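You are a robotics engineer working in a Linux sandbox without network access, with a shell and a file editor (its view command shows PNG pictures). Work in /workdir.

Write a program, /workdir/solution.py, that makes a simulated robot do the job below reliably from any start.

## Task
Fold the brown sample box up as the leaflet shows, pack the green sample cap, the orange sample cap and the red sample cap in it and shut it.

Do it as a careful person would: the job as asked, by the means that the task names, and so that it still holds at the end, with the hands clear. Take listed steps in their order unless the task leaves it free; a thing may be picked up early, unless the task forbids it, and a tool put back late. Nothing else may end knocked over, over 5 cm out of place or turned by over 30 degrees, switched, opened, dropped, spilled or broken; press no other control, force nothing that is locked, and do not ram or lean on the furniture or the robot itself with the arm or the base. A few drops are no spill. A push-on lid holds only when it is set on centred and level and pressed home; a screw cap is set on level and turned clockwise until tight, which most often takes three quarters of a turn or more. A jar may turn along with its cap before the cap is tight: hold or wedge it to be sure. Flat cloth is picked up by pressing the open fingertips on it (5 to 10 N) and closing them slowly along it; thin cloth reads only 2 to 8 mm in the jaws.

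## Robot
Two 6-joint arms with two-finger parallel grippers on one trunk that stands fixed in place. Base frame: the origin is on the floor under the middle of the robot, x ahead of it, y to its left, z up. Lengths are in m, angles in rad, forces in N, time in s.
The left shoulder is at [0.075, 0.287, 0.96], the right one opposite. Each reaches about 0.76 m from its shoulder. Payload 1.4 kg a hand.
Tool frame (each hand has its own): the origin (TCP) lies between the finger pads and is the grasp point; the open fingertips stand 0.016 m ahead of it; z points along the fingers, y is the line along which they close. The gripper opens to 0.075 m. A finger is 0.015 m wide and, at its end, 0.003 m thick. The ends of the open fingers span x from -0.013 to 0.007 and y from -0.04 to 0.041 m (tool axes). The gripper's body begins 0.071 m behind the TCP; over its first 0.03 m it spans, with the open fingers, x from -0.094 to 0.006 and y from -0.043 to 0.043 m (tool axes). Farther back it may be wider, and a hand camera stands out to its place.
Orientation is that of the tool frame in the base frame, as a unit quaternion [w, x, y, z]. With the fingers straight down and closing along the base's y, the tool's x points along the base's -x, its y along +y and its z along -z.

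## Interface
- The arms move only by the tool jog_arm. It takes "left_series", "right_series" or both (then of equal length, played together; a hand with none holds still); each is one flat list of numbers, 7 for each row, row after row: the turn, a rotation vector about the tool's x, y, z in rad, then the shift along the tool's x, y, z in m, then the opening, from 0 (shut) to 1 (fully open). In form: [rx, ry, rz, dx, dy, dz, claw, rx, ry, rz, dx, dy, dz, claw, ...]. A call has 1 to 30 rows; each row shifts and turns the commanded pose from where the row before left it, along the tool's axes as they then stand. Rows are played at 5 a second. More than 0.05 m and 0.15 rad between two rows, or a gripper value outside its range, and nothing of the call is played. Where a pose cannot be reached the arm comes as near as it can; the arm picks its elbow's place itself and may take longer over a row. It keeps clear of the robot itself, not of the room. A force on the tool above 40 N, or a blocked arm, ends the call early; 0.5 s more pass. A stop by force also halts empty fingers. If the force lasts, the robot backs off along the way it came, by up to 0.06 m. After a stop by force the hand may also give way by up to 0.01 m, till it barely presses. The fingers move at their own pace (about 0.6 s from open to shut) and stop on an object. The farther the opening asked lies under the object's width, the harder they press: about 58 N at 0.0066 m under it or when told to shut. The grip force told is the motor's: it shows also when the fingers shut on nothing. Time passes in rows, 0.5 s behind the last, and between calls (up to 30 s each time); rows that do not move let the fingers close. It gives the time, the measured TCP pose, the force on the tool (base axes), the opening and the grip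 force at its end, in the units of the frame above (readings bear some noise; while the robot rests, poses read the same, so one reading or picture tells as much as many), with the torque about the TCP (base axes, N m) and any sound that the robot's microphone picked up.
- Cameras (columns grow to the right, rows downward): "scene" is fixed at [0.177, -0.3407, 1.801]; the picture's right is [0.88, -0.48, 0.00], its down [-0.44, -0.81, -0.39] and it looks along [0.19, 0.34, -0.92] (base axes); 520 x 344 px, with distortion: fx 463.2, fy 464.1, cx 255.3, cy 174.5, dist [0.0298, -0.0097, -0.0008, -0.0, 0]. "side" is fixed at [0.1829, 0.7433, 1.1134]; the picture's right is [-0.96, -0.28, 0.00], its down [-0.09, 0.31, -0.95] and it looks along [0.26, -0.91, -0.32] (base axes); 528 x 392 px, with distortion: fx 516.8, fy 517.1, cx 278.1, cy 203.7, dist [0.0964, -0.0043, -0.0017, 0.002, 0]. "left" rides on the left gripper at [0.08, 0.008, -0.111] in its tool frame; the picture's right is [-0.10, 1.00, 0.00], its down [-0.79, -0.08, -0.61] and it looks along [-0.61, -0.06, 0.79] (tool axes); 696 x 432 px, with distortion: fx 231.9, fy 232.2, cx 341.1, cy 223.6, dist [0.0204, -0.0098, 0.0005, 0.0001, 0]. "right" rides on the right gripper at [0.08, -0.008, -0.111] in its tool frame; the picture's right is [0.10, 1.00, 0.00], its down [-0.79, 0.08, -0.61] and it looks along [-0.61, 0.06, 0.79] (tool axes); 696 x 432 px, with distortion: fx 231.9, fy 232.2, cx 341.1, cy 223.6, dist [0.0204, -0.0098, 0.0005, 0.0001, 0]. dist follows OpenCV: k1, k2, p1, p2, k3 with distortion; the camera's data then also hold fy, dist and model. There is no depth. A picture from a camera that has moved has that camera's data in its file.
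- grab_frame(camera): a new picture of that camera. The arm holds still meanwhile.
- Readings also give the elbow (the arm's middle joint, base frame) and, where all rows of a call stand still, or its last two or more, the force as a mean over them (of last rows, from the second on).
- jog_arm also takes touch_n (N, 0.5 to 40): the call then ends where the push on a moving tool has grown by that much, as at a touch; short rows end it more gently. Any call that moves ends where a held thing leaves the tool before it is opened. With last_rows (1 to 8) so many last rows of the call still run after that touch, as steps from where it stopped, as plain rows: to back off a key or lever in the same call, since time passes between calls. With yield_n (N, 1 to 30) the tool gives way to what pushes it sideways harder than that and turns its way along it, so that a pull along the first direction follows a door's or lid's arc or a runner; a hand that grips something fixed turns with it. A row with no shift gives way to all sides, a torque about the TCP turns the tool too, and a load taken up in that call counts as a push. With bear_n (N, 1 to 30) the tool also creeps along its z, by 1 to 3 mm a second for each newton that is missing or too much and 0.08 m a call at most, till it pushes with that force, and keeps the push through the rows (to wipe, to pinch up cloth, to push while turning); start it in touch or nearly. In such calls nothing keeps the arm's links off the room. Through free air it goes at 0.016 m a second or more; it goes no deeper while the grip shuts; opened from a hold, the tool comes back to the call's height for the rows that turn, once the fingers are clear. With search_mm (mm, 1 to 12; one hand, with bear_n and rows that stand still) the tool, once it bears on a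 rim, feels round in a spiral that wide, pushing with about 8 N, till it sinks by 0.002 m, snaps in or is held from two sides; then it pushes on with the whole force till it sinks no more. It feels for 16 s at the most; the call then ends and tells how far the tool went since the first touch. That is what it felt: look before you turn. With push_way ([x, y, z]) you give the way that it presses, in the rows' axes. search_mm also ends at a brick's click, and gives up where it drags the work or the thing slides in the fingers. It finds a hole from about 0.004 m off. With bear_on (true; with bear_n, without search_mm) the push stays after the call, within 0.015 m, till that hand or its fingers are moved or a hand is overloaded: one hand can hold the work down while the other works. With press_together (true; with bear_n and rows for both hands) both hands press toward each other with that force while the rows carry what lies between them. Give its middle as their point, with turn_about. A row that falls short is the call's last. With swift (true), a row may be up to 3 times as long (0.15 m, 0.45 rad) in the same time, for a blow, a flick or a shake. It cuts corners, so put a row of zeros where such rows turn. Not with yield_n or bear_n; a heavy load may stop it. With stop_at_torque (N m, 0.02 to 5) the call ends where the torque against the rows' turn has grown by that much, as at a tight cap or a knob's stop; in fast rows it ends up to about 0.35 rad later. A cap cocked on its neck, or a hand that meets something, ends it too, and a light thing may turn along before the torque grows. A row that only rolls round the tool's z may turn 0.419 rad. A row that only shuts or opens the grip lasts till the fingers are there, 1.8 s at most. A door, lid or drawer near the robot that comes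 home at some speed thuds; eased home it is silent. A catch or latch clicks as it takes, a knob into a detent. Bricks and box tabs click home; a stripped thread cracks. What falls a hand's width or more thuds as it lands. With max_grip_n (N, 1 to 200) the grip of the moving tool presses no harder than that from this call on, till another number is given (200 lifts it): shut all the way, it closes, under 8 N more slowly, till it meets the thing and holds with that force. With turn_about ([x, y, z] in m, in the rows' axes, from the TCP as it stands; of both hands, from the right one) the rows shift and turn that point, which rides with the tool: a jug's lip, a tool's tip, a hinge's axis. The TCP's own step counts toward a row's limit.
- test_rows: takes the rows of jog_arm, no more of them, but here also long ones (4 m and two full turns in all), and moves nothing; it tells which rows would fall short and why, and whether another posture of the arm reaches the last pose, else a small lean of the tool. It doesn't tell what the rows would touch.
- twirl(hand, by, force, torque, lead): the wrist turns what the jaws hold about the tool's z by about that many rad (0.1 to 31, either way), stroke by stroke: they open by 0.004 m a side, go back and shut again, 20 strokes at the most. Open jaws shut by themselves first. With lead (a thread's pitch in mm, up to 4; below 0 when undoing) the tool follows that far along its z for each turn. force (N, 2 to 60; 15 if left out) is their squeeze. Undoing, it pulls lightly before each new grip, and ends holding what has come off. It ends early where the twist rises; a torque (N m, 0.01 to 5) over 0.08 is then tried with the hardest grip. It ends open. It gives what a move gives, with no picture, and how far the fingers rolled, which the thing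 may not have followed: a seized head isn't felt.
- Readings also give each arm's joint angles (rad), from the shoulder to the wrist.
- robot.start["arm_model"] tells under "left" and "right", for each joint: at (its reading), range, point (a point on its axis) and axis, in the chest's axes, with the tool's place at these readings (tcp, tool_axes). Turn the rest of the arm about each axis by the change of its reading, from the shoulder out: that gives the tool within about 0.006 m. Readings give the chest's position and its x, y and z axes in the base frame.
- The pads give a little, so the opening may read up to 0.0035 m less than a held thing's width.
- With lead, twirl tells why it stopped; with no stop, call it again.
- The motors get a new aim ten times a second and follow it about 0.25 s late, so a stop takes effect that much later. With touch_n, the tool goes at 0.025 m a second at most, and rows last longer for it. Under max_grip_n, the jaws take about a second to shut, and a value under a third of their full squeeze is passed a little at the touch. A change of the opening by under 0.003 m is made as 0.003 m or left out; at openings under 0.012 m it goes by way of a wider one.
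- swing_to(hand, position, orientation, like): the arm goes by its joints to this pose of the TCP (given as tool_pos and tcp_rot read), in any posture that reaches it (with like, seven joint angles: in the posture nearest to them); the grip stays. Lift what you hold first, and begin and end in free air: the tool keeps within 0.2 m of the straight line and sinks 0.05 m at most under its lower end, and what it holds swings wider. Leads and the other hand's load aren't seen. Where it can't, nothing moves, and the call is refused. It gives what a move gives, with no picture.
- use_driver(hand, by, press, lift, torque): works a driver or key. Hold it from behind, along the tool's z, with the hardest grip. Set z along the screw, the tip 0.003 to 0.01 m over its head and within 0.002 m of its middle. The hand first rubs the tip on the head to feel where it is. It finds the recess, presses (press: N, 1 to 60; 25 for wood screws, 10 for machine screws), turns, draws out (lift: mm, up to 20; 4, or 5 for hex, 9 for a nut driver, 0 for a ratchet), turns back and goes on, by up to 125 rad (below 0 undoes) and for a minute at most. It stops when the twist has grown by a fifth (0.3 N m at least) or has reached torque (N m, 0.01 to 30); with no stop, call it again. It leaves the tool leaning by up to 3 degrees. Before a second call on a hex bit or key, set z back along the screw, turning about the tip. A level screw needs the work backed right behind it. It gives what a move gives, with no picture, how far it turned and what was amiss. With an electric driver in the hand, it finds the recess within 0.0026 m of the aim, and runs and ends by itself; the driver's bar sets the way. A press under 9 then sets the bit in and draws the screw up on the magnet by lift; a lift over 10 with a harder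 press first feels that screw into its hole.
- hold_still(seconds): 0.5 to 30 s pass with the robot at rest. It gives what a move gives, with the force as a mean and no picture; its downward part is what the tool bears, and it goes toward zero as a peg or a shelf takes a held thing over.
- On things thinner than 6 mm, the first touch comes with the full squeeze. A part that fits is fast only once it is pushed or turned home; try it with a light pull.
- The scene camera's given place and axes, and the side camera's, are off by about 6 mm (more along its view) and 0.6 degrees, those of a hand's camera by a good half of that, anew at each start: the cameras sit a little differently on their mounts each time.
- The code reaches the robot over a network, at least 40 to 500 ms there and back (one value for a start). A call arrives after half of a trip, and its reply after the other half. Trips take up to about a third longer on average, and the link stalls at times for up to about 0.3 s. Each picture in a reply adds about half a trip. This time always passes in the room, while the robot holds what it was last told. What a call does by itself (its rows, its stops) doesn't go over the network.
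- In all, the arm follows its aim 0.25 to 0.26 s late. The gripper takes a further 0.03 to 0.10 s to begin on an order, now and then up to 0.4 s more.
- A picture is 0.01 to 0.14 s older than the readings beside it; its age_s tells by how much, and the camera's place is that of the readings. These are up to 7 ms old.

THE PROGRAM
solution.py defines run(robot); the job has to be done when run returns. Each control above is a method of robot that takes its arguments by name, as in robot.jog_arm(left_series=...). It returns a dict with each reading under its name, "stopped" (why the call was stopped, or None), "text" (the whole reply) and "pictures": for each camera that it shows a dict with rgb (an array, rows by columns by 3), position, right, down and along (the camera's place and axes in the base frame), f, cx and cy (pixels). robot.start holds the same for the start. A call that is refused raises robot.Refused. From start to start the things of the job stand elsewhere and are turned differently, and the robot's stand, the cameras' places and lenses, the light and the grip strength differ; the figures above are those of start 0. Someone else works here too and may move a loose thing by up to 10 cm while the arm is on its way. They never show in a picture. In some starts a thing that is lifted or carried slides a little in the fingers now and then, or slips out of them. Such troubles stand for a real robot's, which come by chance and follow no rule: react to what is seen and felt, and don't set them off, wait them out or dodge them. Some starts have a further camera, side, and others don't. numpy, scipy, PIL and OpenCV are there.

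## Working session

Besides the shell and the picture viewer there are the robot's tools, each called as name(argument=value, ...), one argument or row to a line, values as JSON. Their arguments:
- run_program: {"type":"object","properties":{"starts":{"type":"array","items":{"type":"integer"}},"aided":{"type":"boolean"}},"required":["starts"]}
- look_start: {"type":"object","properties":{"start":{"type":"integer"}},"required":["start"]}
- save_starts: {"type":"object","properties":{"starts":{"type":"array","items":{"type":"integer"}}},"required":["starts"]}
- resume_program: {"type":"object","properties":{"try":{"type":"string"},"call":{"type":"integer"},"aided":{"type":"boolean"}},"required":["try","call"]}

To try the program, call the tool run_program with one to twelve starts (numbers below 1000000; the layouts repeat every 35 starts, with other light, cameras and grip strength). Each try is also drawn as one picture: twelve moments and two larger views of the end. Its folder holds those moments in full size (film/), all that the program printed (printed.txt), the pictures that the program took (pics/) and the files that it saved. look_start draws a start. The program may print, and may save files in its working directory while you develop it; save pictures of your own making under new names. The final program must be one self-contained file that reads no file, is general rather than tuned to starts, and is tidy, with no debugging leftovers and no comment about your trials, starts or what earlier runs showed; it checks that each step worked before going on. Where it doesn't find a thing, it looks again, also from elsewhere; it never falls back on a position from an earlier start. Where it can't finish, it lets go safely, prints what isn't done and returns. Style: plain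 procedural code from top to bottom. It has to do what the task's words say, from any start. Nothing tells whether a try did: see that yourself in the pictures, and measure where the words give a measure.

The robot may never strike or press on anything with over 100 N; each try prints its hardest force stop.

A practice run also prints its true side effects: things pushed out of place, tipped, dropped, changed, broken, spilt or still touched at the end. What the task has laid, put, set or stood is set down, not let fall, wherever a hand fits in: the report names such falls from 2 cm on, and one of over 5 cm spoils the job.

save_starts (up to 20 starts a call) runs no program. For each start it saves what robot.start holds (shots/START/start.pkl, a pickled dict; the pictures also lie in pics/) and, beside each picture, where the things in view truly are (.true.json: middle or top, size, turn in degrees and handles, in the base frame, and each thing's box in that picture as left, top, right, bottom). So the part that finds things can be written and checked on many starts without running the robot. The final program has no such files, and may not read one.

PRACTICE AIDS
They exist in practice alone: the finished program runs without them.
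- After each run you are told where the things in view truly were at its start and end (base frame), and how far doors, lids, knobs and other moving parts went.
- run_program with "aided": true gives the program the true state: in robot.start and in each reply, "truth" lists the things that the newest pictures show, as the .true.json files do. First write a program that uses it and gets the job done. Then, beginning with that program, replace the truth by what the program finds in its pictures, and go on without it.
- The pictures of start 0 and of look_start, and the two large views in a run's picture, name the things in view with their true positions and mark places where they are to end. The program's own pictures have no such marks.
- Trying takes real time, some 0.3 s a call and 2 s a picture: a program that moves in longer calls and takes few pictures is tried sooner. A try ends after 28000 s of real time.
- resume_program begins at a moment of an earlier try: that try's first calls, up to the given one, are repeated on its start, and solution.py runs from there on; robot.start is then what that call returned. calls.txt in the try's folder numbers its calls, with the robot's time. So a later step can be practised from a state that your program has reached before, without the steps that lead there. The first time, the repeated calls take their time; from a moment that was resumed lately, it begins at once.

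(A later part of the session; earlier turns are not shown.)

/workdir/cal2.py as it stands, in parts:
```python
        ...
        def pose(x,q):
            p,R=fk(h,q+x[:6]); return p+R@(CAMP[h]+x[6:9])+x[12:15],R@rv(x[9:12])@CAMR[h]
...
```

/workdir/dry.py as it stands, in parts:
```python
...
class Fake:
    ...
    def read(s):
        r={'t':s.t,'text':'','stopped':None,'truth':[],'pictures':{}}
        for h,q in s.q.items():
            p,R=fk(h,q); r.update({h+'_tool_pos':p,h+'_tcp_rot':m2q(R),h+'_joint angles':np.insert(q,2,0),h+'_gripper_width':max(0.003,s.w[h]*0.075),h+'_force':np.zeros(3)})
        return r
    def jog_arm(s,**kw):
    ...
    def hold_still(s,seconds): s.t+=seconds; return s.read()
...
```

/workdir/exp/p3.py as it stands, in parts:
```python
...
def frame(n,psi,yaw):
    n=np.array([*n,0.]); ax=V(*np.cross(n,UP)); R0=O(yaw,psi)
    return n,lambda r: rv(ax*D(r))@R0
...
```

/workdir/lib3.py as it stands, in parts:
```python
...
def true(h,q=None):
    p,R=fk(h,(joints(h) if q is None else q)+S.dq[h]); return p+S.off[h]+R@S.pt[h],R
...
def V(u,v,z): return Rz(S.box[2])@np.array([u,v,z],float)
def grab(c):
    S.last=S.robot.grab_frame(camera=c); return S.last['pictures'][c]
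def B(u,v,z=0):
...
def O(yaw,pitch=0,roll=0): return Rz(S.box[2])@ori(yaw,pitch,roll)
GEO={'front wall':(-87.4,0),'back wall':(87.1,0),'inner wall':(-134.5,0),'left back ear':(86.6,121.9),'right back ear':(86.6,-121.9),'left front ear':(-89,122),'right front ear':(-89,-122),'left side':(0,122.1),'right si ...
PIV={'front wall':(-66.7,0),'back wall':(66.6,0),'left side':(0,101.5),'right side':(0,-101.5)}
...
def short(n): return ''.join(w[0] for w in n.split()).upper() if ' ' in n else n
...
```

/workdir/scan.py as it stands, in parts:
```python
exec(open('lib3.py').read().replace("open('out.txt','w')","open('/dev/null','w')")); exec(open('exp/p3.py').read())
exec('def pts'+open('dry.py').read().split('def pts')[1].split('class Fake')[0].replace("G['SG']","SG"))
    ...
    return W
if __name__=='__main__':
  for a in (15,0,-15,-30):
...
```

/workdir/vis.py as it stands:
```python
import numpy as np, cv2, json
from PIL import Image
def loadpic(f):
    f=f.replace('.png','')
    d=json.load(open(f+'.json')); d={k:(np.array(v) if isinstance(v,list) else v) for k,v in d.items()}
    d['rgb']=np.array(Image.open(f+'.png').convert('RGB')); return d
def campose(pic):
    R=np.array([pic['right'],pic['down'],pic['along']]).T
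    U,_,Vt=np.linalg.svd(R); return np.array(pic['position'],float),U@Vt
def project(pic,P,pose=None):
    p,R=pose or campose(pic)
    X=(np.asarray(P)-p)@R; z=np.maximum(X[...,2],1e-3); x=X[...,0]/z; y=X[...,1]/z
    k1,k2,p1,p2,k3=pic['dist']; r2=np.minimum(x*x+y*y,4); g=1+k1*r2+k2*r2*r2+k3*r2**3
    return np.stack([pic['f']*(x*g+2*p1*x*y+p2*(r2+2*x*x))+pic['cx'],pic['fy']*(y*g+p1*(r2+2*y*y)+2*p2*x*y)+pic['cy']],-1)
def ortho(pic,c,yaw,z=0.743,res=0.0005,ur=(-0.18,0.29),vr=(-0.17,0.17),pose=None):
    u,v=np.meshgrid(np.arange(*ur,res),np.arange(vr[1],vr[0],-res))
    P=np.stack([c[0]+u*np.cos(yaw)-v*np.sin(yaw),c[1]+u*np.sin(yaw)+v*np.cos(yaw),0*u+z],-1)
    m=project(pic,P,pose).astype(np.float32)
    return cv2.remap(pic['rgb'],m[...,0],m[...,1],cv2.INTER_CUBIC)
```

```bash
cd /workdir; sed -n 28,45p cal2.py | cut -c1-260; sed -n '/^def run/,$p' runs/005_start0/solution.py | cut -c1-240; cat runs/031_start0/out.txt | cut -c1-200 | head -60
```

```text
def links(h,q):
    s=1 if h=='left' else -1
    R=Rz(-s*q[0]); p1=np.array([0.06,0.3*s,0.96])+R@[0.02,0,0]; R=R@Ry(q[1]); p2=p1+R@[0,0,0.264]; R=R@Ry(q[2]-np.pi/2); p3=p2+R@[0.245,0,0.06]
    p,Rt=fk(h,q); return np.array([(p1+p2)/2,(p2+p3)/2,p3,p+Rt@[-0.035,0,-0.1]])
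def grav(h,q):
    m=np.array([1.4,1.0,0.7,0.9]); U=lambda q: 9.81*m@links(h,q)[:,2]
    return np.array([(U(q+1e-5*e)-U(q))/1e-5 for e in np.eye(6)])
for mode in ('', 'g','s','d','gs','gsd'):
  print('mode',mode)
  for st,h,E in DATA:
    for e in E: e['g']=-grav(h,e['q']); e['d']=np.clip((e['qc']-e['q'])/D([.3,1,.8,.8,.6,.6]),-1,1)
    def res(x):
        o=[]
        for e in E:
            q=e['q']+x[:6]+x[15:21]*e['g']*('g' in mode)+x[21:27]*np.tanh(e['g']/0.05)*('s' in mode)+x[27:33]*e['d']*('d' in mode)
            p,R=fk(h,q); pc,Rc=p+R@(CAMP[h]+x[6:9])+x[12:15],R@rv(x[9:12])@CAMR[h]
            w=lg(e['pose'][1]@Rc.T); o.append(np.r_[(e['pose'][0]-pc+np.cross(w,p-pc))*1e3,np.degrees(w)*4])
        return np.array(o)
def run(robot):
    init(robot)
    T={t['name']:t for t in robot.start['truth']}
    c=np.array(T['brown sample box']['centre'])
    rng=np.random.default_rng(1); log=[]
    out=open('out.txt','w')
    print(robot.test_rows(left_series=[0,0,0,0,0,0.01,1])['text'],file=out)
    print(robot.test_rows(left_series=[0,0,0,-0.9,0,0.01,1])['text'],file=out)
    for h,s in (('left',1),('right',-1)): go(h,[0.30,0.33*s,0.95],ori(0,10))
    for h,s in (('left',1),('right',-1)):
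        k=0
        while k<22:
            p=np.r_[c[:2]+[rng.uniform(-0.1,0.1),s*rng.uniform(-0.02,0.16)],rng.uniform(0.80,0.92)]
            if p[0]<0.28: continue
            R=ori(-s*rng.uniform(-20,100),rng.uniform(-10,30),rng.uniform(-25,25))
            p0,Ra=S.cmd[h]
            if min(margin(h,p0+(p-p0)*f,Ra@rv(lg(Ra.T@R)*f)) for f in (0.25,.5,.75,1))<0.15: continue
            go(h,p,R); r=dict(S.r); pic=grab(h); log.append((h,r,pic,S.cmd[h])); k+=1
            for j in range(2):
                go(h,p+rng.uniform(-1,1,3)*0.015,R@rv(rng.uniform(-1,1,3)*0.05)); log.append((h,dict(S.r),None,S.cmd[h]))
        go(h,[0.30,0.33*s,0.95],ori(0,10))
    pickle.dump((robot.start,log),open('log.pkl','wb'))
box [0.3787 0.0113] 2.6 LS23
before     t86 l[ 34.9 150.1   6.1] e[-0.1 -0.4 -0.9] r[0.1 0.2 0.3] w30 g0 F[-2.  0.  3.] LS23 box[ 0. -0.] 0.0
fork       t88 l[ 33.1 123.8   4.3] e[-1.9  1.3 -0.2] r[0.2 0.  0.1] w30 g0 F[1. 1. 2.] LS23 box[-0. -0.] -0.0
grip       t90 l[ 37.1 118.5  13.5] e[ 2.1 -4.   9. ] r[-1.7 -0.6 -1.1] w2 g58 F[-2. -1.  5.] LS26 box[-1.  1.] -0.9
over       t96 l[ 37.4 143.1  18.6] e[  2.4 -11.6   6.6] r[-3.3 -0.4  1. ] w3 g58 F[-3.  3.  6.] LBE-10 LFE-10 LS143 RS1 box[ 1. 58.] 1.1
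back       t110 l[ 33.7 106.3  22.8] e[-1.3  4.8  0.8] r[1.  0.3 0.1] w2 g58 F[ 4. -3. -1.] LBE-14 LFE-14 LS91 RS1 box[-3.  6.] 0.6
free       t111 l[42.4 97.3 73.3] e[ 7.4 -4.2  2.3] r[-1.2 -1.4 -0.3] w30 g0 F[-0.  1. -2.] LBE-14 LFE-14 LS88 RS1 box[-3.  4.] 0.5
box [0.3754 0.0149] 3.2 LBE-14 LFE-14 LS88 RFE1 RS1
press      t125 r[ 20.5 -78.    2.6] e[ 0.5 -1.5 -0.4] r[-0.9 -0.6  0.1] w71 g0 F[-2.  2. 19.] LBE-14 LS88 RFE1 RS1 box[ 0. -0.] -0.1
pinch      t126 r[ 19.2 -81.5   0.6] e[-0.8 -5.  -2.4] r[-1.8  0.   0.1] w60 g12 F[-3. -2. 18.] LBE-14 LS88 RFE1 RS1 box[ 0. -4.] 0.1
rolled     t129 r[ 20.  -84.9   2.9] e[-0.  -8.4 -0.1] r[-1.   1.1  0.1] w49 g0 F[-4. -7.  9.] LBE-14 LS88 RFE1 RS51 box[ 0. -3.] 0.1
up         t132 r[ 22.3 -80.4  55.2] e[ 2.3 -3.9  2.2] r[-1.3 -0.5 -0.5] w75 g0 F[ 4.  3. -0.] LBE-14 LS88 RFE1 RS21 box[ 0. -0.] -0.3
box [0.3759 0.0146] 2.9 LBE-14 LFE-14 LS88 RFE1 RS21
before     t144 r[  37.3 -150.6    7.3] e[ 2.3 -0.1  0.3] r[ 0.1 -0.5  0. ] w30 g0 F[ 0. -0. -0.] LFE-14 LS88 RFE1 RS21 box[-0.  0.] 0.0
fork       t146 r[  34.8 -123.6    5.9] e[-0.2 -1.1  1.4] r[ 0.2 -0.3  0.1] w30 g0 F[ 1. -2.  2.] LFE-14 LS88 RFE1 RS21 box[-0.  0.] 0.0
grip       t149 r[  33.5 -117.1   14.7] e[-1.5  5.4 10.2] r[ 2.  -0.3  1.2] w2 g58 F[-2.  1.  4.] LBE-14 LS88 RFE1 RS26 box[-1. -0.] 0.9
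over       t155 r[  36.2 -144.    17.2] e[ 1.2 10.7  5.2] r[ 3.8 -0.4 -1.2] w3 g58 F[-3. -4.  6.] LBE-14 LS88 RBE-10 RFE-10 RS143 box[  3. -60.] -1.7 z1 tilt1
back       t168 r[  34.4 -101.9   22.3] e[-0.6 -0.4  0.3] r[-0.2  0.3  0. ] w2 g58 F[ 4.  2. -2.] LBE-14 LS88 RBE-14 RFE-14 RS91 box[-1. -1.] 0.0
free       t170 r[ 40.2 -97.8  73.2] e[5.2 3.7 2.2] r[ 1.1 -1.3  0.2] w30 g0 F[-1. -0. -1.] LBE-14 LS88 RBE-14 RFE-14 RS88 box[-1.  0.] 0.2
box [0.3744 0.0147] 3.1 LBE-14 LFE-14 LS88 RBE-14 RFE-14 RS88
press      t183 l[152.2  68.1  -2.9] e[-5.8  5.1 -5.9] r[2.5 0.6 0. ] w72 g0 F[-0. -2. 19.] LBE-14 LFE-14 LS88 RBE-14 RFE-14 RS88 box[-0. -0.] -0.0
pinch      t184 l[152.6  69.   -2. ] e[-5.4  6.  -5. ] r[2.3 1.1 0.1] w60 g9 F[-3.  1. 17.] LBE-14 LFE-14 LS88 RBE-14 RS88 box[0. 3.] -0.0
rolled     t187 l[154.3  61.9  -1.6] e[-3.7 -1.1 -4.6] r[-0.3  1.2 -0.2] w40 g0 F[-3.  4. 17.] LBE-14 LFE-14 LS88 RBE-14 RS88 box[0. 3.] -0.0
up         t190 l[155.2  69.8  48.4] e[-2.8  6.8 -4.6] r[1.7 0.9 0.5] w75 g0 F[ 5. -2. -1.] LBE-14 LFE-14 LS88 RBE-14 RFE-14 RS88 box[0. 3.] -0.0
box [0.3747 0.0174] 3.1 LBE-14 LFE-14 LS88 RBE-14 RFE-14 RS88
press      t203 l[151.8  67.1  -2.6] e[-6.2  4.1 -5.6] r[ 2.4  0.8 -0.9] w72 g0 F[-1. -3. 20.] LBE-14 LFE-14 LS88 RBE-14 RFE-14 RS88 box[-0. -0.] 0.0
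pinch      t204 l[152.1  68.5  -1.5] e[-5.9  5.5 -4.5] r[ 2.3  1.5 -0.7] w62 g12 F[-4.  1. 19.] LBE-14 LFE-14 LLW1 LS88 RBE-14 RS88 box[1. 3.] 0.3
rolled     t207 l[153.9  62.2  -2.2] e[-4.1 -0.8 -5.2] r[-0.5  1.7 -0.8] w40 g0 F[-3.  3. 16.] LBE-14 LFE-14 LS88 RBE-14 RS88 box[1. 3.] 0.3
up         t209 l[156.8  69.9  49.4] e[-1.2  6.9 -3.6] r[1.7 0.9 0.7] w75 g0 F[ 5. -3.  0.] LBE-14 LFE-14 LS88 RBE-14 RFE-14 RS88 box[1. 3.] 0.2
box [0.3751 0.0207] 3.4 LBE-14 LFE-14 LS88 RBE-14 RFE-14 RS88
press      t224 l[153.3  66.2  -2.6] e[-4.7  3.2 -5.6] r[ 2.4  0.4 -0.4] w72 g0 F[-1. -4. 19.] LBE-14 LFE-14 LS88 RBE-14 RS88 box[ 0. -0.] -0.1
pinch      t226 l[153.9  69.9  -2.1] e[-4.1  6.9 -5.1] r[ 2.4  0.8 -0.2] w63 g7 F[-3.  1. 17.] LBE-14 LFE-14 LS88 RBE-14 RS88 box[1. 3.] 0.2
rolled     t228 l[156.1  61.2  -1.4] e[-1.9 -1.8 -4.4] r[-0.7  1.1 -0.4] w40 g0 F[-4.  3. 17.] LBE-14 LFE-14 LS88 RBE-14 RS88 box[1. 3.] 0.3
up         t231 l[160.3  68.9  50.6] e[ 2.3  5.9 -2.4] r[1.3 0.3 0.8] w75 g0 F[ 5. -2. -0.] LBE-14 LFE-14 LS88 RBE-14 RFE-14 RS88 box[0. 3.] 0.3
box [0.3754 0.0241] 3.7 LBE-14 LFE-14 LS88 RBE-14 RFE-14 RS88
press      t244 l[149.8  66.6  -2.3] e[-8.2  3.6 -5.3] r[ 2.2  0.7 -1.5] w72 g0 F[-0. -4. 20.] LBE-14 LFE-14 LS88 RBE-14 RS88 box[ 0. -0.] -0.0
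pinch      t245 l[150.3  70.   -2.3] e[-7.7  7.  -5.3] r[ 2.3  1.3 -1.2] w62 g8 F[-3.  1. 18.] LBE-14 LFE-14 LS88 RBE-14 RS88 box[1. 3.] 0.2
rolled     t247 l[152.5  62.9  -2. ] e[-5.5 -0.1 -5. ] r[-0.3  2.1 -0.6] w40 g0 F[-3.  3. 17.] LBE-14 LFE-14 LS88 RBE-14 RS88 box[1. 3.] 0.3
up         t250 l[157.8  65.1  49.3] e[-0.2  2.1 -3.7] r[0.3 0.6 0.3] w75 g0 F[ 5. -4. -0.] LBE-14 LFE-14 LS88 RBE-14 RS88 box[1. 3.] 0.3
box [0.3761 0.0277] 4.0 LBE-14 LFE-14 LS88 RBE-14 RFE-14 RS88
press      t265 l[152.4  66.3  -1.7] e[-5.6  3.3 -4.7] r[ 2.3  0.6 -1.1] w71 g0 F[-2. -3. 20.] LBE-14 LFE-14 LS88 RBE-14 RS88 box[ 0. -0.] -0.0
pinch      t266 l[151.4  68.7  -2.5] e[-6.6  5.7 -5.5] r[ 2.4  1.5 -1.1] w63 g7 F[-4.  1. 19.] LBE-14 LFE-14 LLW1 LS88 RBE-14 RS88 box[1. 3.] 0.2
rolled     t269 l[153.7  62.1  -1.8] e[-4.3 -0.9 -4.8] r[-0.2  1.9 -0.7] w40 g0 F[-3.  2. 16.] LBE-14 LFE-14 LS88 RBE-14 RS88 box[1. 3.] 0.3
up         t272 l[157.7  69.2  49.8] e[-0.3  6.2 -3.2] r[1.7 0.6 0.5] w75 g0 F[ 5. -3. -1.] LBE-14 LFE-14 LS88 RBE-14 RS88 box[1. 3.] 0.2
box [0.3766 0.0307] 4.2 LBE-14 LFE-14 LS88 RBE-14 RFE-14 RS88
before     t284 l[157.2 136.1   4.1] e[-2.8 -0.9 -2.9] r[-0.3  1.  -0.2] w31 g0 F[-0.  0. -2.] LBE-14 LFE-14 LS88 RBE-14 RFE-14 box[-0. -0.] -0.1
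fork       t286 l[161.  118.6   6.2] e[1.  0.6 1.7] r[ 0.2 -0.3 -0. ] w31 g0 F[1. 1. 2.] LBE-14 LFE-14 LS88 RBE-14 RFE-14 box[-0. -0.] -0.1
grip       t288 l[159.8 117.1   8.4] e[-0.2 -0.9  3.9] r[-0.2 -0.8 -0.6] w0 g5 F[-3. -1.  3.] LBE-14 LFE-14 LS88 RBE-14 RFE-14 box[-0. -0.] -0.1
over       t294 l[160.5 164.9  13.4] e[ 0.5 -0.4  1.5] r[-0.5 -0.1 -0. ] w0 g5 F[-5.  6.  2.] LBE-14 LFE-14 LS86 RBE-14 RFE-14 RS88 box[0. 0.] 0.1
back       t308 l[160.1  97.6  21.5] e[ 0.1  0.6 -0.5] r[0.4 0.  0.1] w0 g5 F[ 4. -2. -2.] LBE-14 LFE-14 LS86 RBE-14 RS88 box[-0.  0.] 0.1
free       t310 l[167.4  93.5  65.3] e[ 7.4 -3.5  3.3] r[-0.8 -1.7 -0. ] w30 g0 F[-1.  1. -2.] LBE-14 LFE-14 LS86 RBE-14 RFE-14 RS88 box[-0.  0.] 0.1
box [0.3764 0.0308] 4.2 LBE-14 LFE-14 LS86 RBE-14 RFE-14 RS88
```

```bash
mkdir -p /workdir/src; cd /workdir; cat > src/a_arms.py <<'E'
"""Folds a die-cut mailer box, packs three caps in it and shuts it, with two arms.

The flat blank first serves as a calibration target for both arms. Each crease is then started by a pinch, folded
well past its place to beat the spring of the card, and measured in the hand cameras against a jointed model.
The base frame is in metres. The box frame is in millimetres: u from the front wall to the lid, v to the left of
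that, z up from the table. Angles of tools and creases are in degrees, joint angles in radians.
"""
import re
from types import SimpleNamespace

import cv2
import numpy as np
from scipy.ndimage import distance_transform_edt, gaussian_filter1d, map_coordinates, uniform_filter1d
from scipy.optimize import least_squares
from scipy.spatial.transform import Rotation

HANDS = ("left", "right")
SIDE = {"left": 1, "right": -1}
OTHER = {"left": "right", "right": "left"}
TABLE = 0.74
UP = np.array([0.0, 0.0, 1.0])
FINGERS_DOWN = np.diag([-1.0, 1.0, -1.0])
WRIST_TO_TOOL = np.array([[0.0, 0, 1], [0, 1, 0], [-1, 0, 0]])
TOOL_OFFSET = np.array([0.044, 0, 0.1663])
JOINT_LOW = np.array([-2.58, -1.535, 0.27, -1.535, 0.035, -2.059])
JOINT_HIGH = np.array([3.01, 2.059, 3.054, 1.535, 3.106, 2.059])
JOINT_STIFFNESS = np.array([80, 80, 80, 10, 10, 10.0])
JOINT_FRICTION = np.radians([0.4, 1.1, 0.85, 1.0, 0.75, 0.8])
JOINT_PLAY = np.radians([0.14, 0.09, 0.08, 0.16, 0.14, 0.25])
JOINT_SAG = np.radians([0, 0, 0, 0.7, 0.7, 0.3])
FULL_GRIP = 200

NOW = SimpleNamespace(robot=None, reply=None, sounds="", box=None, free=None, caps={})
ARM = {hand: SimpleNamespace() for hand in HANDS}


class Trouble(Exception):
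    """A move was stopped or can't be made, or a check failed."""


# ---------------------------------------------------------------- geometry

def rot(vector):
    return cv2.Rodrigues(np.asarray(vector, float))[0]


def rotvec(matrix):
    return cv2.Rodrigues(matrix)[0].ravel()


def about(axis, degrees):
    return rot(np.asarray(axis, float) * np.radians(degrees))


def norm(vector):
    return float(np.linalg.norm(vector))


def sin(degrees):
    return np.sin(np.radians(degrees))


def cos(degrees):
    return np.cos(np.radians(degrees))


def wrap(degrees):
    return (degrees + 180) % 360 - 180


def facing(yaw, pitch=0.0, roll=0.0):
    """Fingers down and the camera looking toward yaw; pitch tips the fingers that way, roll to the left of it."""
    return about(UP, yaw) @ about((1, 0, 0), roll) @ about((0, -1, 0), pitch) @ FINGERS_DOWN


def fingertip(x=1.0, y=0.0):
    """A point in the plane of the fingertips, from millimetres along the tool's x and y."""
    return np.array([x, y, 16.0]) / 1000


# ---------------------------------------------------------------- arm model

def shoulder(hand):
    return np.array([0.06, 0.3 * SIDE[hand], 0.96])


def chain(hand, q):
    """The nominal tool place and axes, and the place and axis of each joint."""
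    s = SIDE[hand]
    links = (((0, 0, -s), 0, (0.02, 0, 0)), ((0, 1, 0), 0, (0, 0, 0.264)), ((0, 1, 0), np.pi / 2, (0.245, 0, 0.06)),
             ((0, 1, 0), 0, (0.074, 0, 0)), ((0, 0, s), np.pi / 2, (0, 0, 0)), ((-s, 0, 0), 0, (0, 0, 0)))
    place, turn, origins, axes = shoulder(hand), np.eye(3), [], []
    for angle, (axis, zero, link) in zip(q, links):
        origins.append(place)
        axes.append(turn @ axis)
        turn = turn @ rot(np.multiply(axis, angle - zero))
        place = place + turn @ link
    turn = turn @ WRIST_TO_TOOL
    return place + turn @ TOOL_OFFSET, turn, np.array(origins), np.array(axes)


def jacobian(hand, q, point):
    place, turn, origins, axes = chain(hand, q)
    return np.cross(axes, place + turn @ point - origins).T


def inverse(hand, place, turn):
    """The nominal joint angles for a tool pose."""
    s = SIDE[hand]
    wrist = place - turn @ TOOL_OFFSET - shoulder(hand)
    swing = np.arctan2(wrist[1], wrist[0])
    local = rot(-swing * UP) @ turn @ WRIST_TO_TOOL.T
    dip = np.arctan2(-local[2, 0], local[0, 0])
    out, up = np.hypot(*wrist[:2]) - 0.02 - 0.074 * np.cos(dip), wrist[2] + 0.074 * np.sin(dip)
    upper, fore = 0.264, np.hypot(0.245, 0.06)
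    stretch = (out ** 2 + up ** 2 - upper ** 2 - fore ** 2) / (2 * upper * fore)
    if abs(stretch) > 1:
        raise Trouble(f"the {hand} arm can't reach {np.round(place, 3)}")
    bend = np.arccos(stretch)
    lift = np.arctan2(out, up) - np.arctan2(fore * np.sin(bend), upper + fore * np.cos(bend))
    elbow = bend + np.arctan2(0.06, 0.245)
    return np.array([-s * swing, lift, elbow, dip - lift - elbow + np.pi / 2,
                     np.pi / 2 + s * np.arcsin(np.clip(local[1, 0], -1, 1)),
                     -s * np.arctan2(-local[1, 2], local[1, 1])])


def sag(hand, q):
    """How far the wrist joints give under the gripper's weight."""
    return JOINT_SAG * jacobian(hand, q, (-0.035, 0, -0.1))[2] * -8.8


def true_pose(hand, q, error):
    """The tool pose for joint readings q. error holds six joint offsets, then the shoulder's shift and tilt."""
    q = q + error[:6]
    place, turn = chain(hand, q + sag(hand, q))[:2]
    tilt = rot((*error[9:11], 0))
    return shoulder(hand) + error[6:9] + tilt @ (place - shoulder(hand)), tilt @ turn


def solve(hand, at, turn, point):
    """The joint readings at which a point of the tool truly lies at the given place."""
    error = ARM[hand].error
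    tilt = rot((*error[9:11], 0)).T
    q = inverse(hand, shoulder(hand) + tilt @ (at - turn @ point - shoulder(hand) - error[6:9]), tilt @ turn)
    q = q - sag(hand, q) - error[:6]
    if np.any(q < JOINT_LOW + 0.03) or np.any(q > JOINT_HIGH - 0.03):
        raise Trouble(f"a joint of the {hand} arm is at its limit for {np.round(at, 3)}")
    return q


def can_reach(hand, at, turn):
    try:
        solve(hand, at, turn, fingertip())
    except Trouble:
        return False
    return True


def joints(hand):
    """The joint readings, less the play on the side that each motor pulls to."""
    q = np.delete(NOW.reply[hand + "_joint angles"], 2)
    return q - JOINT_PLAY * np.clip((ARM[hand].command_q - q) / (JOINT_FRICTION - JOINT_PLAY), -1, 1)


def where(hand):
    """The true place of the tool point in use, and the tool's axes."""
    place, turn = true_pose(hand, joints(hand), ARM[hand].error)
    return place + turn @ ARM[hand].aim["point"], turn


def gap(hand):
    return NOW.reply[hand + "_gripper_width"] * 1000


# ---------------------------------------------------------------- moving

def rebase(hand):
    """Takes the measured pose as the command, as the robot does at the start and after a stop."""
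    arm = ARM[hand]
    w, x, y, z = NOW.reply[hand + "_tcp_rot"]
    arm.command = np.array(NOW.reply[hand + "_tool_pos"]), Rotation.from_quat([x, y, z, w]).as_matrix()
    arm.command_q = np.delete(NOW.reply[hand + "_joint angles"], 2)


def aim_here(hand):
    arm = ARM[hand]
    arm.q, arm.heading = joints(hand), np.zeros(6)
    at, turn = where(hand)
    arm.aim.update(at=at, turn=turn, push=np.zeros(3))


def to(at=None, turn=None, gap=None, push=None, point=None):
    """A waypoint: the place of a tool point, the tool's axes, the opening in mm and the force to push with."""
    given = dict(at=at, turn=turn, gap=gap, push=push, point=point)
    return {key: value for key, value in given.items() if value is not None}


def use(hand, point):
    """Steers another point of the tool from now on."""
    aim = ARM[hand].aim
    aim.update(at=aim["at"] + aim["turn"] @ (point - aim["point"]), point=point)


def target(hand, q, aim):
    """The joint command that leads q by the friction and by what it takes to push as aimed."""
    arm = ARM[hand]
    arm.heading = np.clip(arm.heading + (q - arm.q) / np.radians(0.15), -1, 1)
    arm.q = q
    lead = np.where(arm.heading > 0, *arm.friction) * arm.heading
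    lead = lead + jacobian(hand, q, aim["point"]).T @ aim["push"] / JOINT_STIFFNESS
    return np.clip(q + lead, JOINT_LOW + 0.02, JOINT_HIGH - 0.02), aim["gap"]


def row(hand, q, opening):
    arm = ARM[hand]
    (place, turn), (new_place, new_turn) = arm.command, chain(hand, q)[:2]
    shift, twist = turn.T @ (new_place - place), rotvec(turn.T @ new_turn)
    share = 1 / max(1, norm(shift) / 0.049, norm(twist) / 0.148)
    arm.command, arm.command_q = (place + turn @ shift * share, turn @ rot(twist * share)), q
    return [float(value) for value in (*twist * share, *shift * share, np.clip(opening / 75, 0, 1))]


def play(targets, **options):
    """Plays joint commands for one or both hands. Springy card can look like a lost load: that stop is passed."""
    NOW.sounds = ""
    for _ in range(20):
        count = len(next(iter(targets.values())))
        if not count:
            return
        idle = {hand: [(arm.command_q, arm.aim["gap"])] * count for hand, arm in ARM.items()}
        series = {hand + "_series": [value for step in steps[:30] for value in row(hand, *step)]
                  for hand, steps in targets.items()}
        NOW.reply = NOW.robot.jog_arm(**series, **options)
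        text = NOW.reply["text"]
        NOW.sounds += " ".join(re.findall("heard.*", text))
        if not NOW.reply["stopped"] and "out of reach" not in text:
            targets = {hand: steps[30:] for hand, steps in targets.items()}
            continue
        for hand in HANDS:
            rebase(hand)
        stop = re.search(r"stopped in row (\d+)", text)
        if not stop or "left the tool" not in text:
            break
        done = min(int(stop.group(1)), count) - 1
        targets = {hand: steps[done:done + 1] + steps[done:] for hand, steps in {**idle, **targets}.items()}
    for hand in HANDS:
        aim_here(hand)
    raise Trouble(f"a move was cut short ({NOW.reply['stopped']})")


def blend(start, end, share):
    mixed = {key: start[key] + (end[key] - start[key]) * share for key in ("at", "push", "point")}
    return dict(mixed, gap=end["gap"], turn=start["turn"] @ rot(rotvec(start["turn"].T @ end["turn"]) * share))


def move(ways, step=0.025, turn_step=0.11, push_step=5, hold=1, **options):
    """Moves one or both hands along straight lines through their waypoints, then holds for some rows."""
    aims = {hand: [ARM[hand].aim] for hand in ways}
    for leg in zip(*ways.values()):
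        ends = {hand: (aims[hand][-1], {**aims[hand][-1], **way}) for hand, way in zip(ways, leg)}
        count = max(max(1, norm(b["at"] - a["at"]) / step, norm(b["point"] - a["point"]) / step,
                        norm(rotvec(a["turn"].T @ b["turn"])) / turn_step, norm(b["push"] - a["push"]) / push_step)
                    for a, b in ends.values())
        count = int(np.ceil(count - 1e-6))
        for hand in ways:
            aims[hand] += [blend(*ends[hand], (i + 1) / count) for i in range(count)]
    aims = {hand: steps[1:] + steps[-1:] * hold for hand, steps in aims.items()}
    poses = {hand: [solve(hand, aim["at"], aim["turn"], aim["point"]) for aim in aims[hand]] for hand in ways}
    for hand in ways:
        ARM[hand].aim = aims[hand][-1]
    play({hand: [target(hand, *pair) for pair in zip(poses[hand], aims[hand])] for hand in ways}, **options)


def go(hand, *ways, **options):
    move({hand: ways}, **options)


def travel(ways, hold=0, **options):
    """Moves one or both hands by their joints through free air."""
    aims = {hand: {**ARM[hand].aim, "push": np.zeros(3), "point": fingertip(), **way} for hand, way in ways.items()}
    ends = {hand: (ARM[hand].q, solve(hand, aim["at"], aim["turn"], aim["point"])) for hand, aim in aims.items()}
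    count = 1
    for hand in ways:
        poses = [chain(hand, q) for q in np.linspace(*ends[hand], 11)]
        for a, b in zip(poses, poses[1:]):
            count = max(count, 10 * norm(b[0] - a[0]) / 0.04, 10 * norm(rotvec(a[1].T @ b[1])) / 0.125)
        ARM[hand].aim = aims[hand]
    shares = np.minimum(1, np.arange(1, np.ceil(count) + 1 + hold) / np.ceil(count))
    play({hand: [target(hand, a + (b - a) * share, aims[hand]) for share in shares]
          for hand, (a, b) in ends.items()}, **options)


def settle(hand, tries=2):
    """Learns each joint's friction from where it came to rest, and closes in on the aim."""
    arm = ARM[hand]
    for left in range(tries, -1, -1):
        arm.q = joints(hand)
        lag = (arm.command_q - arm.q) * arm.heading
        for j in np.flatnonzero(np.abs(arm.heading) > 0.99):
            arm.friction[int(arm.heading[j] < 0), j] = np.clip(lag[j], 0.2 * JOINT_FRICTION[j], 2.4 * JOINT_FRICTION[j])
        if not left or norm(where(hand)[0] - arm.aim["at"]) < 0.0012:
            return
        go(hand, to(), hold=2)


def servo(hand, ways, most, **options):
    """Follows waypoints against a load, pushing harder (up to most newtons) for what it falls short."""
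    for way in ways:
        go(hand, way, **options)
        aim = ARM[hand].aim
        levers = jacobian(hand, joints(hand), aim["point"])
        push = aim["push"] + 0.6 * np.linalg.solve(levers / JOINT_STIFFNESS @ levers.T, aim["at"] - where(hand)[0])
        aim["push"] = push * most / max(most, norm(push))


def wait(seconds):
    NOW.reply = NOW.robot.hold_still(seconds=seconds)

E
cat > src/b_sight.py <<'E'

# ---------------------------------------------------------------- box model

def rectangle(u0, u1, v0, v1):
    return [(u0, v0), (u1, v0), (u1, v1), (u0, v1)]


def blank_panels():
    """name -> (parent, a point on the crease, the way the panel points when flat, convex outlines), in mm."""
    panels = {
        "front": ("base", (-66.7, 0), (-1, 0), [rectangle(-107.7, -66.7, -101.5, 101.5)]),
        "top": ("front", (-107.7, 0), (-1, 0), [rectangle(-114.5, -107.7, -97, 97)]),
        "inner": ("top", (-114.5, 0), (-1, 0), [rectangle(-154.5, -114.5, -97, 97), rectangle(-157.5, -154, 40, 73),
                                                rectangle(-157.5, -154, -73, -40)]),
        "back": ("base", (66.6, 0), (1, 0), [rectangle(66.6, 107.5, -101.5, 101.5)]),
        "lid": ("back", (107.5, 0), (1, 0), [rectangle(107.5, 230.5, -97, 97)]),
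        "flap": ("lid", (230.5, 0), (1, 0), [[(230.5, -91), (262.7, -80), (262.7, 80), (230.5, 91)]])}
    front_ear = np.array([(-63.2, 104.5), (-116, 104.5), (-116, 131), (-100, 141), (-63.2, 141)])
    back_ear = np.array([(63.2, 104.5), (110, 104.5), (110, 130.5), (92, 141), (63.2, 141)])
    wing = np.array([(114, 97), (117, 107.5), (127, 118.5), (137, 124.5), (149, 129.5), (210.5, 129.5), (222, 97)])
    for name, s in SIDE.items():
        panels[name + " side"] = ("base", (0, s * 101.5), (0, s), [rectangle(-63.2, 63.2, s * 101.5, s * 142.5)])
        panels[name + " front ear"] = (name + " side", (-63.2, 0), (-1, 0), [front_ear * (1, s)])
        panels[name + " back ear"] = (name + " side", (63.2, 0), (1, 0), [back_ear * (1, s)])
        panels[name + " wing"] = ("lid", (0, s * 97), (0, s), [wing * (1, s)])
    return panels


def flat(points):
    return np.insert(np.asarray(points, float), 2, 0, axis=-1)


def edge_samples(outline):
    """Points every few millimetres along an outline, with the outward direction at each."""
    samples = []
    for a, b in zip(outline, np.roll(outline, -1, axis=0)):
        length = norm(b - a)
        out = np.cross(b - a, UP) / length
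        out *= np.sign(out @ (a - outline.mean(0)))
        samples += [(a + (b - a) * s / length, out) for s in np.arange(length % 0.005 / 2 + 0.0025, length, 0.005)]
    return np.array(samples)


PANELS = blank_panels()
OUTLINES = [("base", flat(rectangle(-66.7, 66.6, -101.5, 101.5)) / 1000)]
OUTLINES += [(name, flat(outline) / 1000) for name, panel in PANELS.items() for outline in panel[3]]
EDGES = [edge_samples(outline) for _, outline in OUTLINES]
HALF_CARD = 0.0015
POSE = ("x", "y", "yaw")


def panel_frames(box):
    """For each panel, the shift and turn that take its flat outline to the base frame."""
    frames = {"base": (np.array([box["x"], box["y"], TABLE + HALF_CARD]), about(UP, box["yaw"]))}
    for name, (parent, crease, out, _) in PANELS.items():
        place, turn = frames[parent]
        crease, fold = flat(crease) / 1000, about((out[1], -out[0], 0), box[name])
        frames[name] = place + turn @ (crease - fold @ crease), turn @ fold
    return frames


def solids(box):
    """The corners of each convex piece of card, in the base frame."""
    frames = panel_frames(box)
    return [frames[name][0] + np.vstack([outline + HALF_CARD * UP, outline - HALF_CARD * UP]) @ frames[name][1].T
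            for name, outline in OUTLINES]


def edge_points(box):
    """For each edge sample: its place, the outward direction and the panel's normal, in the base frame."""
    frames = panel_frames(box)
    parts = []
    for (name, _), samples in zip(OUTLINES, EDGES):
        place, turn = frames[name]
        parts.append([place + samples[:, 0] @ turn.T, samples[:, 1] @ turn.T, np.tile(turn[:, 2], (len(samples), 1))])
    return [np.vstack(column) for column in zip(*parts)]


def paint(shape, pieces):
    mask = np.zeros(shape, np.uint8)
    for piece in pieces:
        cv2.fillConvexPoly(mask, cv2.convexHull(np.int32(np.clip(piece, -4000, 4000) * 8)), 1, shift=3)
    return mask


def along(u, v, z):
    """A direction or force in the box's axes."""
    return about(UP, NOW.box["yaw"]) @ np.array([u, v, z], float)


def spot(u, v, z=0.0):
    """A place in the box's frame."""
    return np.array([NOW.box["x"], NOW.box["y"], TABLE]) + along(u, v, z) / 1000


def in_box(place):
    return about(UP, -NOW.box["yaw"]) @ (place - spot(0, 0)) * 1000


# ---------------------------------------------------------------- pictures

MOUNT = {"left": (np.array([0.0804, 0.0078, -0.111]), rot([-0.4963, -0.5477, 1.6016])),
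         "right": (np.array([0.0804, -0.0079, -0.1104]), rot([-0.5335, -0.4838, 1.4154]))}
CELL = 0.004
GRID = np.stack(np.meshgrid(np.arange(0, 0.9, CELL), np.arange(-0.7, 0.7, CELL), indexing="ij"), axis=-1)
CARD_OVER_TABLE = 0.18


def mount(hand, error):
    """The camera's pose in the tool frame. The last six entries of error are its shift and turn."""
    return MOUNT[hand][0] + error[11:14], rot(error[14:17]) @ MOUNT[hand][1]


def camera_pose(hand, q, error):
    (place, turn), (offset, tilt) = true_pose(hand, q, error), mount(hand, error)
    return place + turn @ offset, turn @ tilt


def project(view, points, pose=None):
    place, turn = pose or view.pose
    seen = (points - place) @ turn
    x, y = np.moveaxis(seen[..., :2] / np.maximum(seen[..., 2:], 1e-3), -1, 0)
    k1, k2, p1, p2, k3 = view.dist
    r2 = np.minimum(x * x + y * y, 4)
    gain = 1 + r2 * (k1 + r2 * (k2 + r2 * k3))
    return np.stack([view.f * (x * gain + 2 * p1 * x * y + p2 * (r2 + 2 * x * x)) + view.cx,
                     view.fy * (y * gain + p1 * (r2 + 2 * y * y) + 2 * p2 * x * y) + view.cy], axis=-1)


def from_above(view, image, height=0.0):
    """An image as it falls on a level plane over the table, cell by cell of GRID."""
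    pixels = np.float32(project(view, np.insert(GRID, 2, TABLE + height, axis=-1)))
    return cv2.remap(np.float32(image), pixels[..., 0], pixels[..., 1], cv2.INTER_LINEAR)


def cell(points):
    """Places as (column, row) of GRID."""
    return ((points[..., :2] - GRID[0, 0]) / CELL)[..., ::-1]


def sample(image, pixels):
    return map_coordinates(image, [pixels[..., 1], pixels[..., 0]], order=1)


def classify(view):
    """Adds the picture's log colours, its warmth, and card: 1 on card, -1 on the table, 0 on anything else."""
    view.logs = np.log(cv2.GaussianBlur(np.float32(view.rgb), (0, 0), 0.8) + 2)
    red, green, blue = np.moveaxis(view.logs, -1, 0)
    view.warmth = red - blue
    beige = (np.abs(green - (red + blue) / 2) < 0.12) & (red > np.log(30))
    near = (np.abs(GRID - (0.4, 0)) < (0.22, 0.4)).all(-1) & (from_above(view, beige) > 0.99)
    light, warmth = from_above(view, red)[near], from_above(view, view.warmth)[near]
    bright = light > np.percentile(np.append(light, 0), 80) - 0.7
    counts = gaussian_filter1d(np.histogram(warmth[bright], 80, (0, 0.8))[0] + 1.0, 1.5)
    shift = round(CARD_OVER_TABLE * 100)
    table = (8 + np.argmax(counts[8:46] * counts[8 + shift:46 + shift]) + 0.5) / 100
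    excess = view.warmth - table
    known = beige & (excess > -0.09) & (excess < 0.42)
    view.card = np.float32(np.clip((excess - CARD_OVER_TABLE / 2) / 0.05, -1, 1) * known)
    return view


def take_view(camera):
    NOW.reply = NOW.robot.grab_frame(camera=camera)
    view = SimpleNamespace(**NOW.reply["pictures"][camera], camera=camera)
    if camera in HANDS:
        view.q = joints(camera)
        view.pose = camera_pose(camera, view.q, ARM[camera].error)
    else:
        axes = np.array([view.right, view.down, view.along]).T
        view.pose = np.array(view.position), Rotation.from_matrix(axes).as_matrix()
    return classify(view)


# ---------------------------------------------------------------- finding the box

def silhouette(view, box, pose=None):
    return paint(view.card.shape, [project(view, solid, pose) for solid in solids(box)])


def search(views, box, turns, reach):
    """Slides the box's outline over the table in the given turns, and gives the best place in each, best first."""
    maps = [from_above(view, view.card, 0.003) for view in views]
    middle = np.array([box["x"], box["y"]])
    half = 90
    found = []
    for turn in turns:
        score = 0
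        for view, seen in zip(views, maps):
            eye = view.pose[0]
            shadows = [eye + (solid - eye) * (eye[2] - TABLE - 0.003) / np.maximum(eye[2] - solid[:, 2:], 0.02)
                       for solid in solids({**box, "yaw": box["yaw"] + turn})]
            mask = paint((2 * half + 1,) * 2, [cell(shadow) - cell(middle) + half for shadow in shadows])
            score = score + cv2.filter2D(seen, -1, 2.0 * mask - cv2.dilate(mask, np.ones((9, 9))),
                                         borderType=cv2.BORDER_CONSTANT)
        score[np.linalg.norm(GRID - middle, axis=-1) > reach] = -np.inf
        x, y = GRID.reshape(-1, 2)[score.argmax()]
        found.append((score.max(), {**box, "x": x, "y": y, "yaw": box["yaw"] + turn}))
    return [box for _, box in sorted(found, key=lambda pair: -pair[0])]


def match_edges(view, box, pose, reach):
    """Looks for the step from card to table within reach pixels of each edge on the box's silhouette."""
    places, outs, normals = edge_points(box)
    middle = project(view, places, pose)
    across = (project(view, places + 0.001 * np.cross(outs, normals), pose) - middle)[:, ::-1] * (1, -1)
    across /= np.linalg.norm(across, axis=1, keepdims=True) + 1e-9
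    across *= np.sign(((project(view, places + 0.001 * outs, pose) - middle) * across).sum(1))[:, None]
    faces = HALF_CARD * np.sign(((project(view, places + 0.001 * normals, pose) - middle) * across).sum(1))[:, None]
    pixels = project(view, places + faces * normals, pose)
    mask = np.float32(silhouette(view, box, pose))
    exposed = sum(sample(mask, pixels + across * far) for far in (2.5, 4.5, 7)) < 0.1
    exposed &= (np.abs(sample(view.card, pixels + across * 4)) > 0.3) & (np.abs(sample(view.card, pixels - across * 4)) > 0.3)
    offsets = np.arange(-reach - 5, reach + 5.1, 0.5)
    lines = pixels[:, None] + across[:, None] * offsets[:, None]
    means = uniform_filter1d(sample(view.card, lines), 7, axis=1)
    steps = means[:, :-12] - means[:, 12:]
    slopes = -gaussian_filter1d(sample(view.warmth, lines), 2, axis=1, order=1)[:, 6:-6] * (steps > 1.2)
    best = np.clip((slopes * (1 - 0.3 * np.abs(offsets[6:-6]) / reach)).argmax(1), 2, slopes.shape[1] - 3)
    window = best[:, None] + np.arange(-2, 3)
    weights = np.maximum(np.take_along_axis(slopes, window, 1), 0) ** 2
    found = (weights * offsets[6:-6][window]).sum(1) / (weights.sum(1) + 1e-12)
    good = np.flatnonzero(exposed & (weights.min(1) > 0) & (np.abs(found) < reach))
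    return SimpleNamespace(index=good, faces=faces[good], across=across[good], exposed=int(exposed.sum()),
                           pixels=pixels[good] + across[good] * found[good, None])


def fit(views, box, spread, slack, reaches):
    """Fits the box's entries named in spread, and each camera's pose within slack (m, rad), to the card's edges."""
    names = list(spread)
    scales = np.r_[list(spread.values()), np.tile(np.repeat(slack, 3), len(views))]

    def unpack(x):
        x = x * scales
        moved = {**box, **{name: box[name] + change for name, change in zip(names, x)}}
        shifts = x[len(names):].reshape(-1, 6)
        return moved, [(view.pose[0] + s[:3], rot(s[3:]) @ view.pose[1]) for view, s in zip(views, shifts)]

    def misses(x):
        moved, poses = unpack(x)
        places, _, normals = edge_points(moved)
        return np.concatenate([((project(view, places[m.index] + m.faces * normals[m.index], pose) - m.pixels)
                                * m.across).sum(1) for view, pose, m in zip(views, poses, matches)])

    x = np.zeros(len(scales))
    for reach in reaches:
        moved, poses = unpack(x)
        matches = [match_edges(view, moved, pose, reach) for view, pose in zip(views, poses)]
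        for _ in range(4):
            miss = misses(x)
            weight = 1 / np.sqrt(1 + (miss / max(0.7, reach / 5)) ** 2)
            slope = np.array([misses(x + 1e-4 * unit) - miss for unit in np.eye(len(x))]).T / 1e-4 * weight[:, None]
            certainty = slope.T @ slope + np.eye(len(x))
            x = x - np.linalg.solve(certainty, slope.T @ (miss * weight) + x)
    moved, poses = unpack(x)
    hits = int((np.abs(misses(x)) < 1.2).sum())
    return SimpleNamespace(box=moved, poses=poses, hits=hits, share=hits / max(1, sum(m.exposed for m in matches)),
                           doubt=np.linalg.inv(certainty) * np.outer(scales, scales))


def scan(views, box, name, low, high):
    """The angle of one crease at which the silhouette covers the most card and the least table."""
    angles = np.arange(low, high + 1, 4.0)
    scores = [sum(view.card[silhouette(view, {**box, name: angle}) > 0].sum() for view in views)
              - 0.5 * abs(angle - box[name]) for angle in angles]
    return angles[np.argmax(scores)]

E
cat > t.py <<'E'
import json,pickle,time,sys
exec(open('src/a_arms.py').read()); exec(open('src/b_sight.py').read())
from vis import loadpic,campose
G={}; exec(open('lib3.py').read().replace("open('out.txt','w')","open('/dev/null','w')"),G)
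def tb(s):
    T={}
    for c in ('scene','left','right'): T.update({t['name']:t for t in json.load(open(f'shots/{s}/pics/000_{c}.true.json'))['things']})
    return G['truebox'](list(T.values()))
def mk(f):
    p=loadpic(f); v=SimpleNamespace(**p); v.pose=campose(p); return classify(v)
if __name__=='__main__':
  ims=[]
  for s in range(35):
    b=tb(s); V=[mk(f'shots/{s}/pics/000_{c}') for c in ('scene','left','right')]; t0=time.time()
    box={'x':.4,'y':0,'yaw':0,**{n:0 for n in PANELS}}
    c=search(V,box,np.arange(0,360,6),0.3)[0]; o=f"{s} coarse {(c['x']-b[0])*1e3:.0f} {(c['y']-b[1])*1e3:.0f} {wrap(c['yaw']-np.degrees(b[2])):.0f} t{time.time()-t0:.1f}"
    for v in V[1:]:
        o+=' |'
        for flip in (0,1):
            g={**box,'x':b[0]+flip*.1*np.cos(b[2]),'y':b[1]+flip*.1*np.sin(b[2]),'yaw':np.degrees(b[2])+180*flip}
            g=search([v],g,np.arange(-9,10,3),0.06)[0]
            r=fit([v],g,{},(0.015,0.06),(20,14,9,6,4,3)); o+=f' {r.hits}/{r.share:.2f}'
    print(o,f't{time.time()-t0:.1f}',flush=True)
    if s<6: ims.append(np.hstack([cv2.resize((v.card*127+128).astype(np.uint8),(520,324)) for v in V]))
  cv2.imwrite('v/m.png',np.vstack(ims))
E
python3 t.py
```

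```text
0 coarse -14 -2 -2 t0.9 | 214/0.91 111/0.50 | 135/0.98 112/0.73 t1.5
1 coarse 11 5 4 t0.8 | 180/0.96 90/0.45 | 155/0.93 92/0.53 t1.5
2 coarse -1 -4 -2 t0.9 | 199/0.92 100/0.45 | 233/0.99 84/0.35 t1.5
3 coarse 3 2 1 t0.9 | 177/0.89 78/0.35 | 175/0.97 66/0.35 t1.5
4 coarse -13 -6 3 t0.9 | 212/0.90 108/0.50 | 198/0.97 86/0.43 t1.5
5 coarse -1 -6 2 t0.9 | 171/0.92 87/0.38 | 168/0.98 76/0.47 t1.6
6 coarse 2 13 -1 t0.9 | 215/0.95 78/0.35 | 220/0.99 93/0.41 t1.6
7 coarse -7 3 2 t0.9 | 211/0.97 109/0.51 | 205/0.97 93/0.47 t1.5
8 coarse -8 -0 -3 t0.9 | 250/1.00 104/0.46 | 224/0.97 96/0.46 t1.5
9 coarse -9 2 -1 t0.9 | 208/0.94 78/0.36 | 193/0.98 104/0.55 t1.5
10 coarse 10 9 -1 t0.9 | 215/0.95 110/0.52 | 145/0.99 96/0.61 t1.5
11 coarse -3 -19 -1 t0.9 | 180/0.89 89/0.46 | 179/0.98 62/0.39 t1.5
12 coarse 3 11 -1 t0.9 | 196/0.96 95/0.44 | 199/1.00 90/0.46 t1.5
13 coarse 5 3 -0 t0.9 | 172/0.91 92/0.45 | 169/0.99 64/0.35 t1.6
14 coarse -11 4 2 t0.9 | 188/0.89 65/0.29 | 181/0.99 74/0.39 t1.5
15 coarse -1 13 3 t0.9 | 199/0.90 91/0.45 | 120/0.76 91/0.72 t1.5
16 coarse -9 3 2 t0.9 | 169/0.97 86/0.46 | 175/0.99 87/0.46 t1.5
17 coarse 1 -13 -3 t0.8 | 203/0.92 78/0.36 | 153/0.99 73/0.43 t1.5
18 coarse -3 -7 -2 t0.9 | 198/0.99 86/0.50 | 173/0.97 84/0.55 t1.5
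19 coarse 2 3 -1 t0.9 | 166/0.99 62/0.36 | 164/0.99 57/0.34 t1.5
20 coarse -3 7 0 t0.9 | 148/0.91 68/0.46 | 154/0.89 54/0.36 t1.5
21 coarse -7 7 5 t0.8 | 176/0.86 87/0.40 | 169/0.97 73/0.42 t1.5
22 coarse 0 6 3 t0.8 | 203/0.95 113/0.52 | 198/0.99 74/0.38 t1.5
23 coarse 1 3 -1 t0.9 | 191/0.96 66/0.30 | 175/0.99 96/0.49 t1.5
24 coarse 3 -4 2 t0.8 | 189/0.90 111/0.54 | 181/0.99 102/0.53 t1.5
25 coarse -1 3 1 t0.8 | 195/0.93 107/0.52 | 200/0.99 91/0.45 t1.4
26 coarse -4 -1 0 t0.8 | 197/0.94 80/0.38 | 214/1.00 114/0.55 t1.4
27 coarse -3 -12 -2 t0.8 | 235/0.94 65/0.30 | 223/0.98 68/0.32 t1.5
28 coarse -6 1 5 t0.8 | 172/0.90 95/0.45 | 174/0.98 85/0.44 t1.4
29 coarse 11 3 3 t0.8 | 172/0.93 83/0.43 | 192/0.98 102/0.52 t1.4
30 coarse 10 18 -3 t0.9 | 166/0.92 87/0.37 | 167/0.99 53/0.29 t1.5
31 coarse 1 9 -1 t0.9 | 203/0.91 100/0.43 | 175/0.85 110/0.53 t1.5
32 coarse -4 -8 3 t0.8 | 179/0.88 101/0.48 | 202/1.00 105/0.51 t1.4
33 coarse 5 -3 4 t0.9 | 144/0.88 81/0.35 | 161/0.99 56/0.31 t1.5
34 coarse 1 -17 -2 t0.8 | 183/0.90 74/0.43 | 221/1.00 141/0.70 t1.4
```

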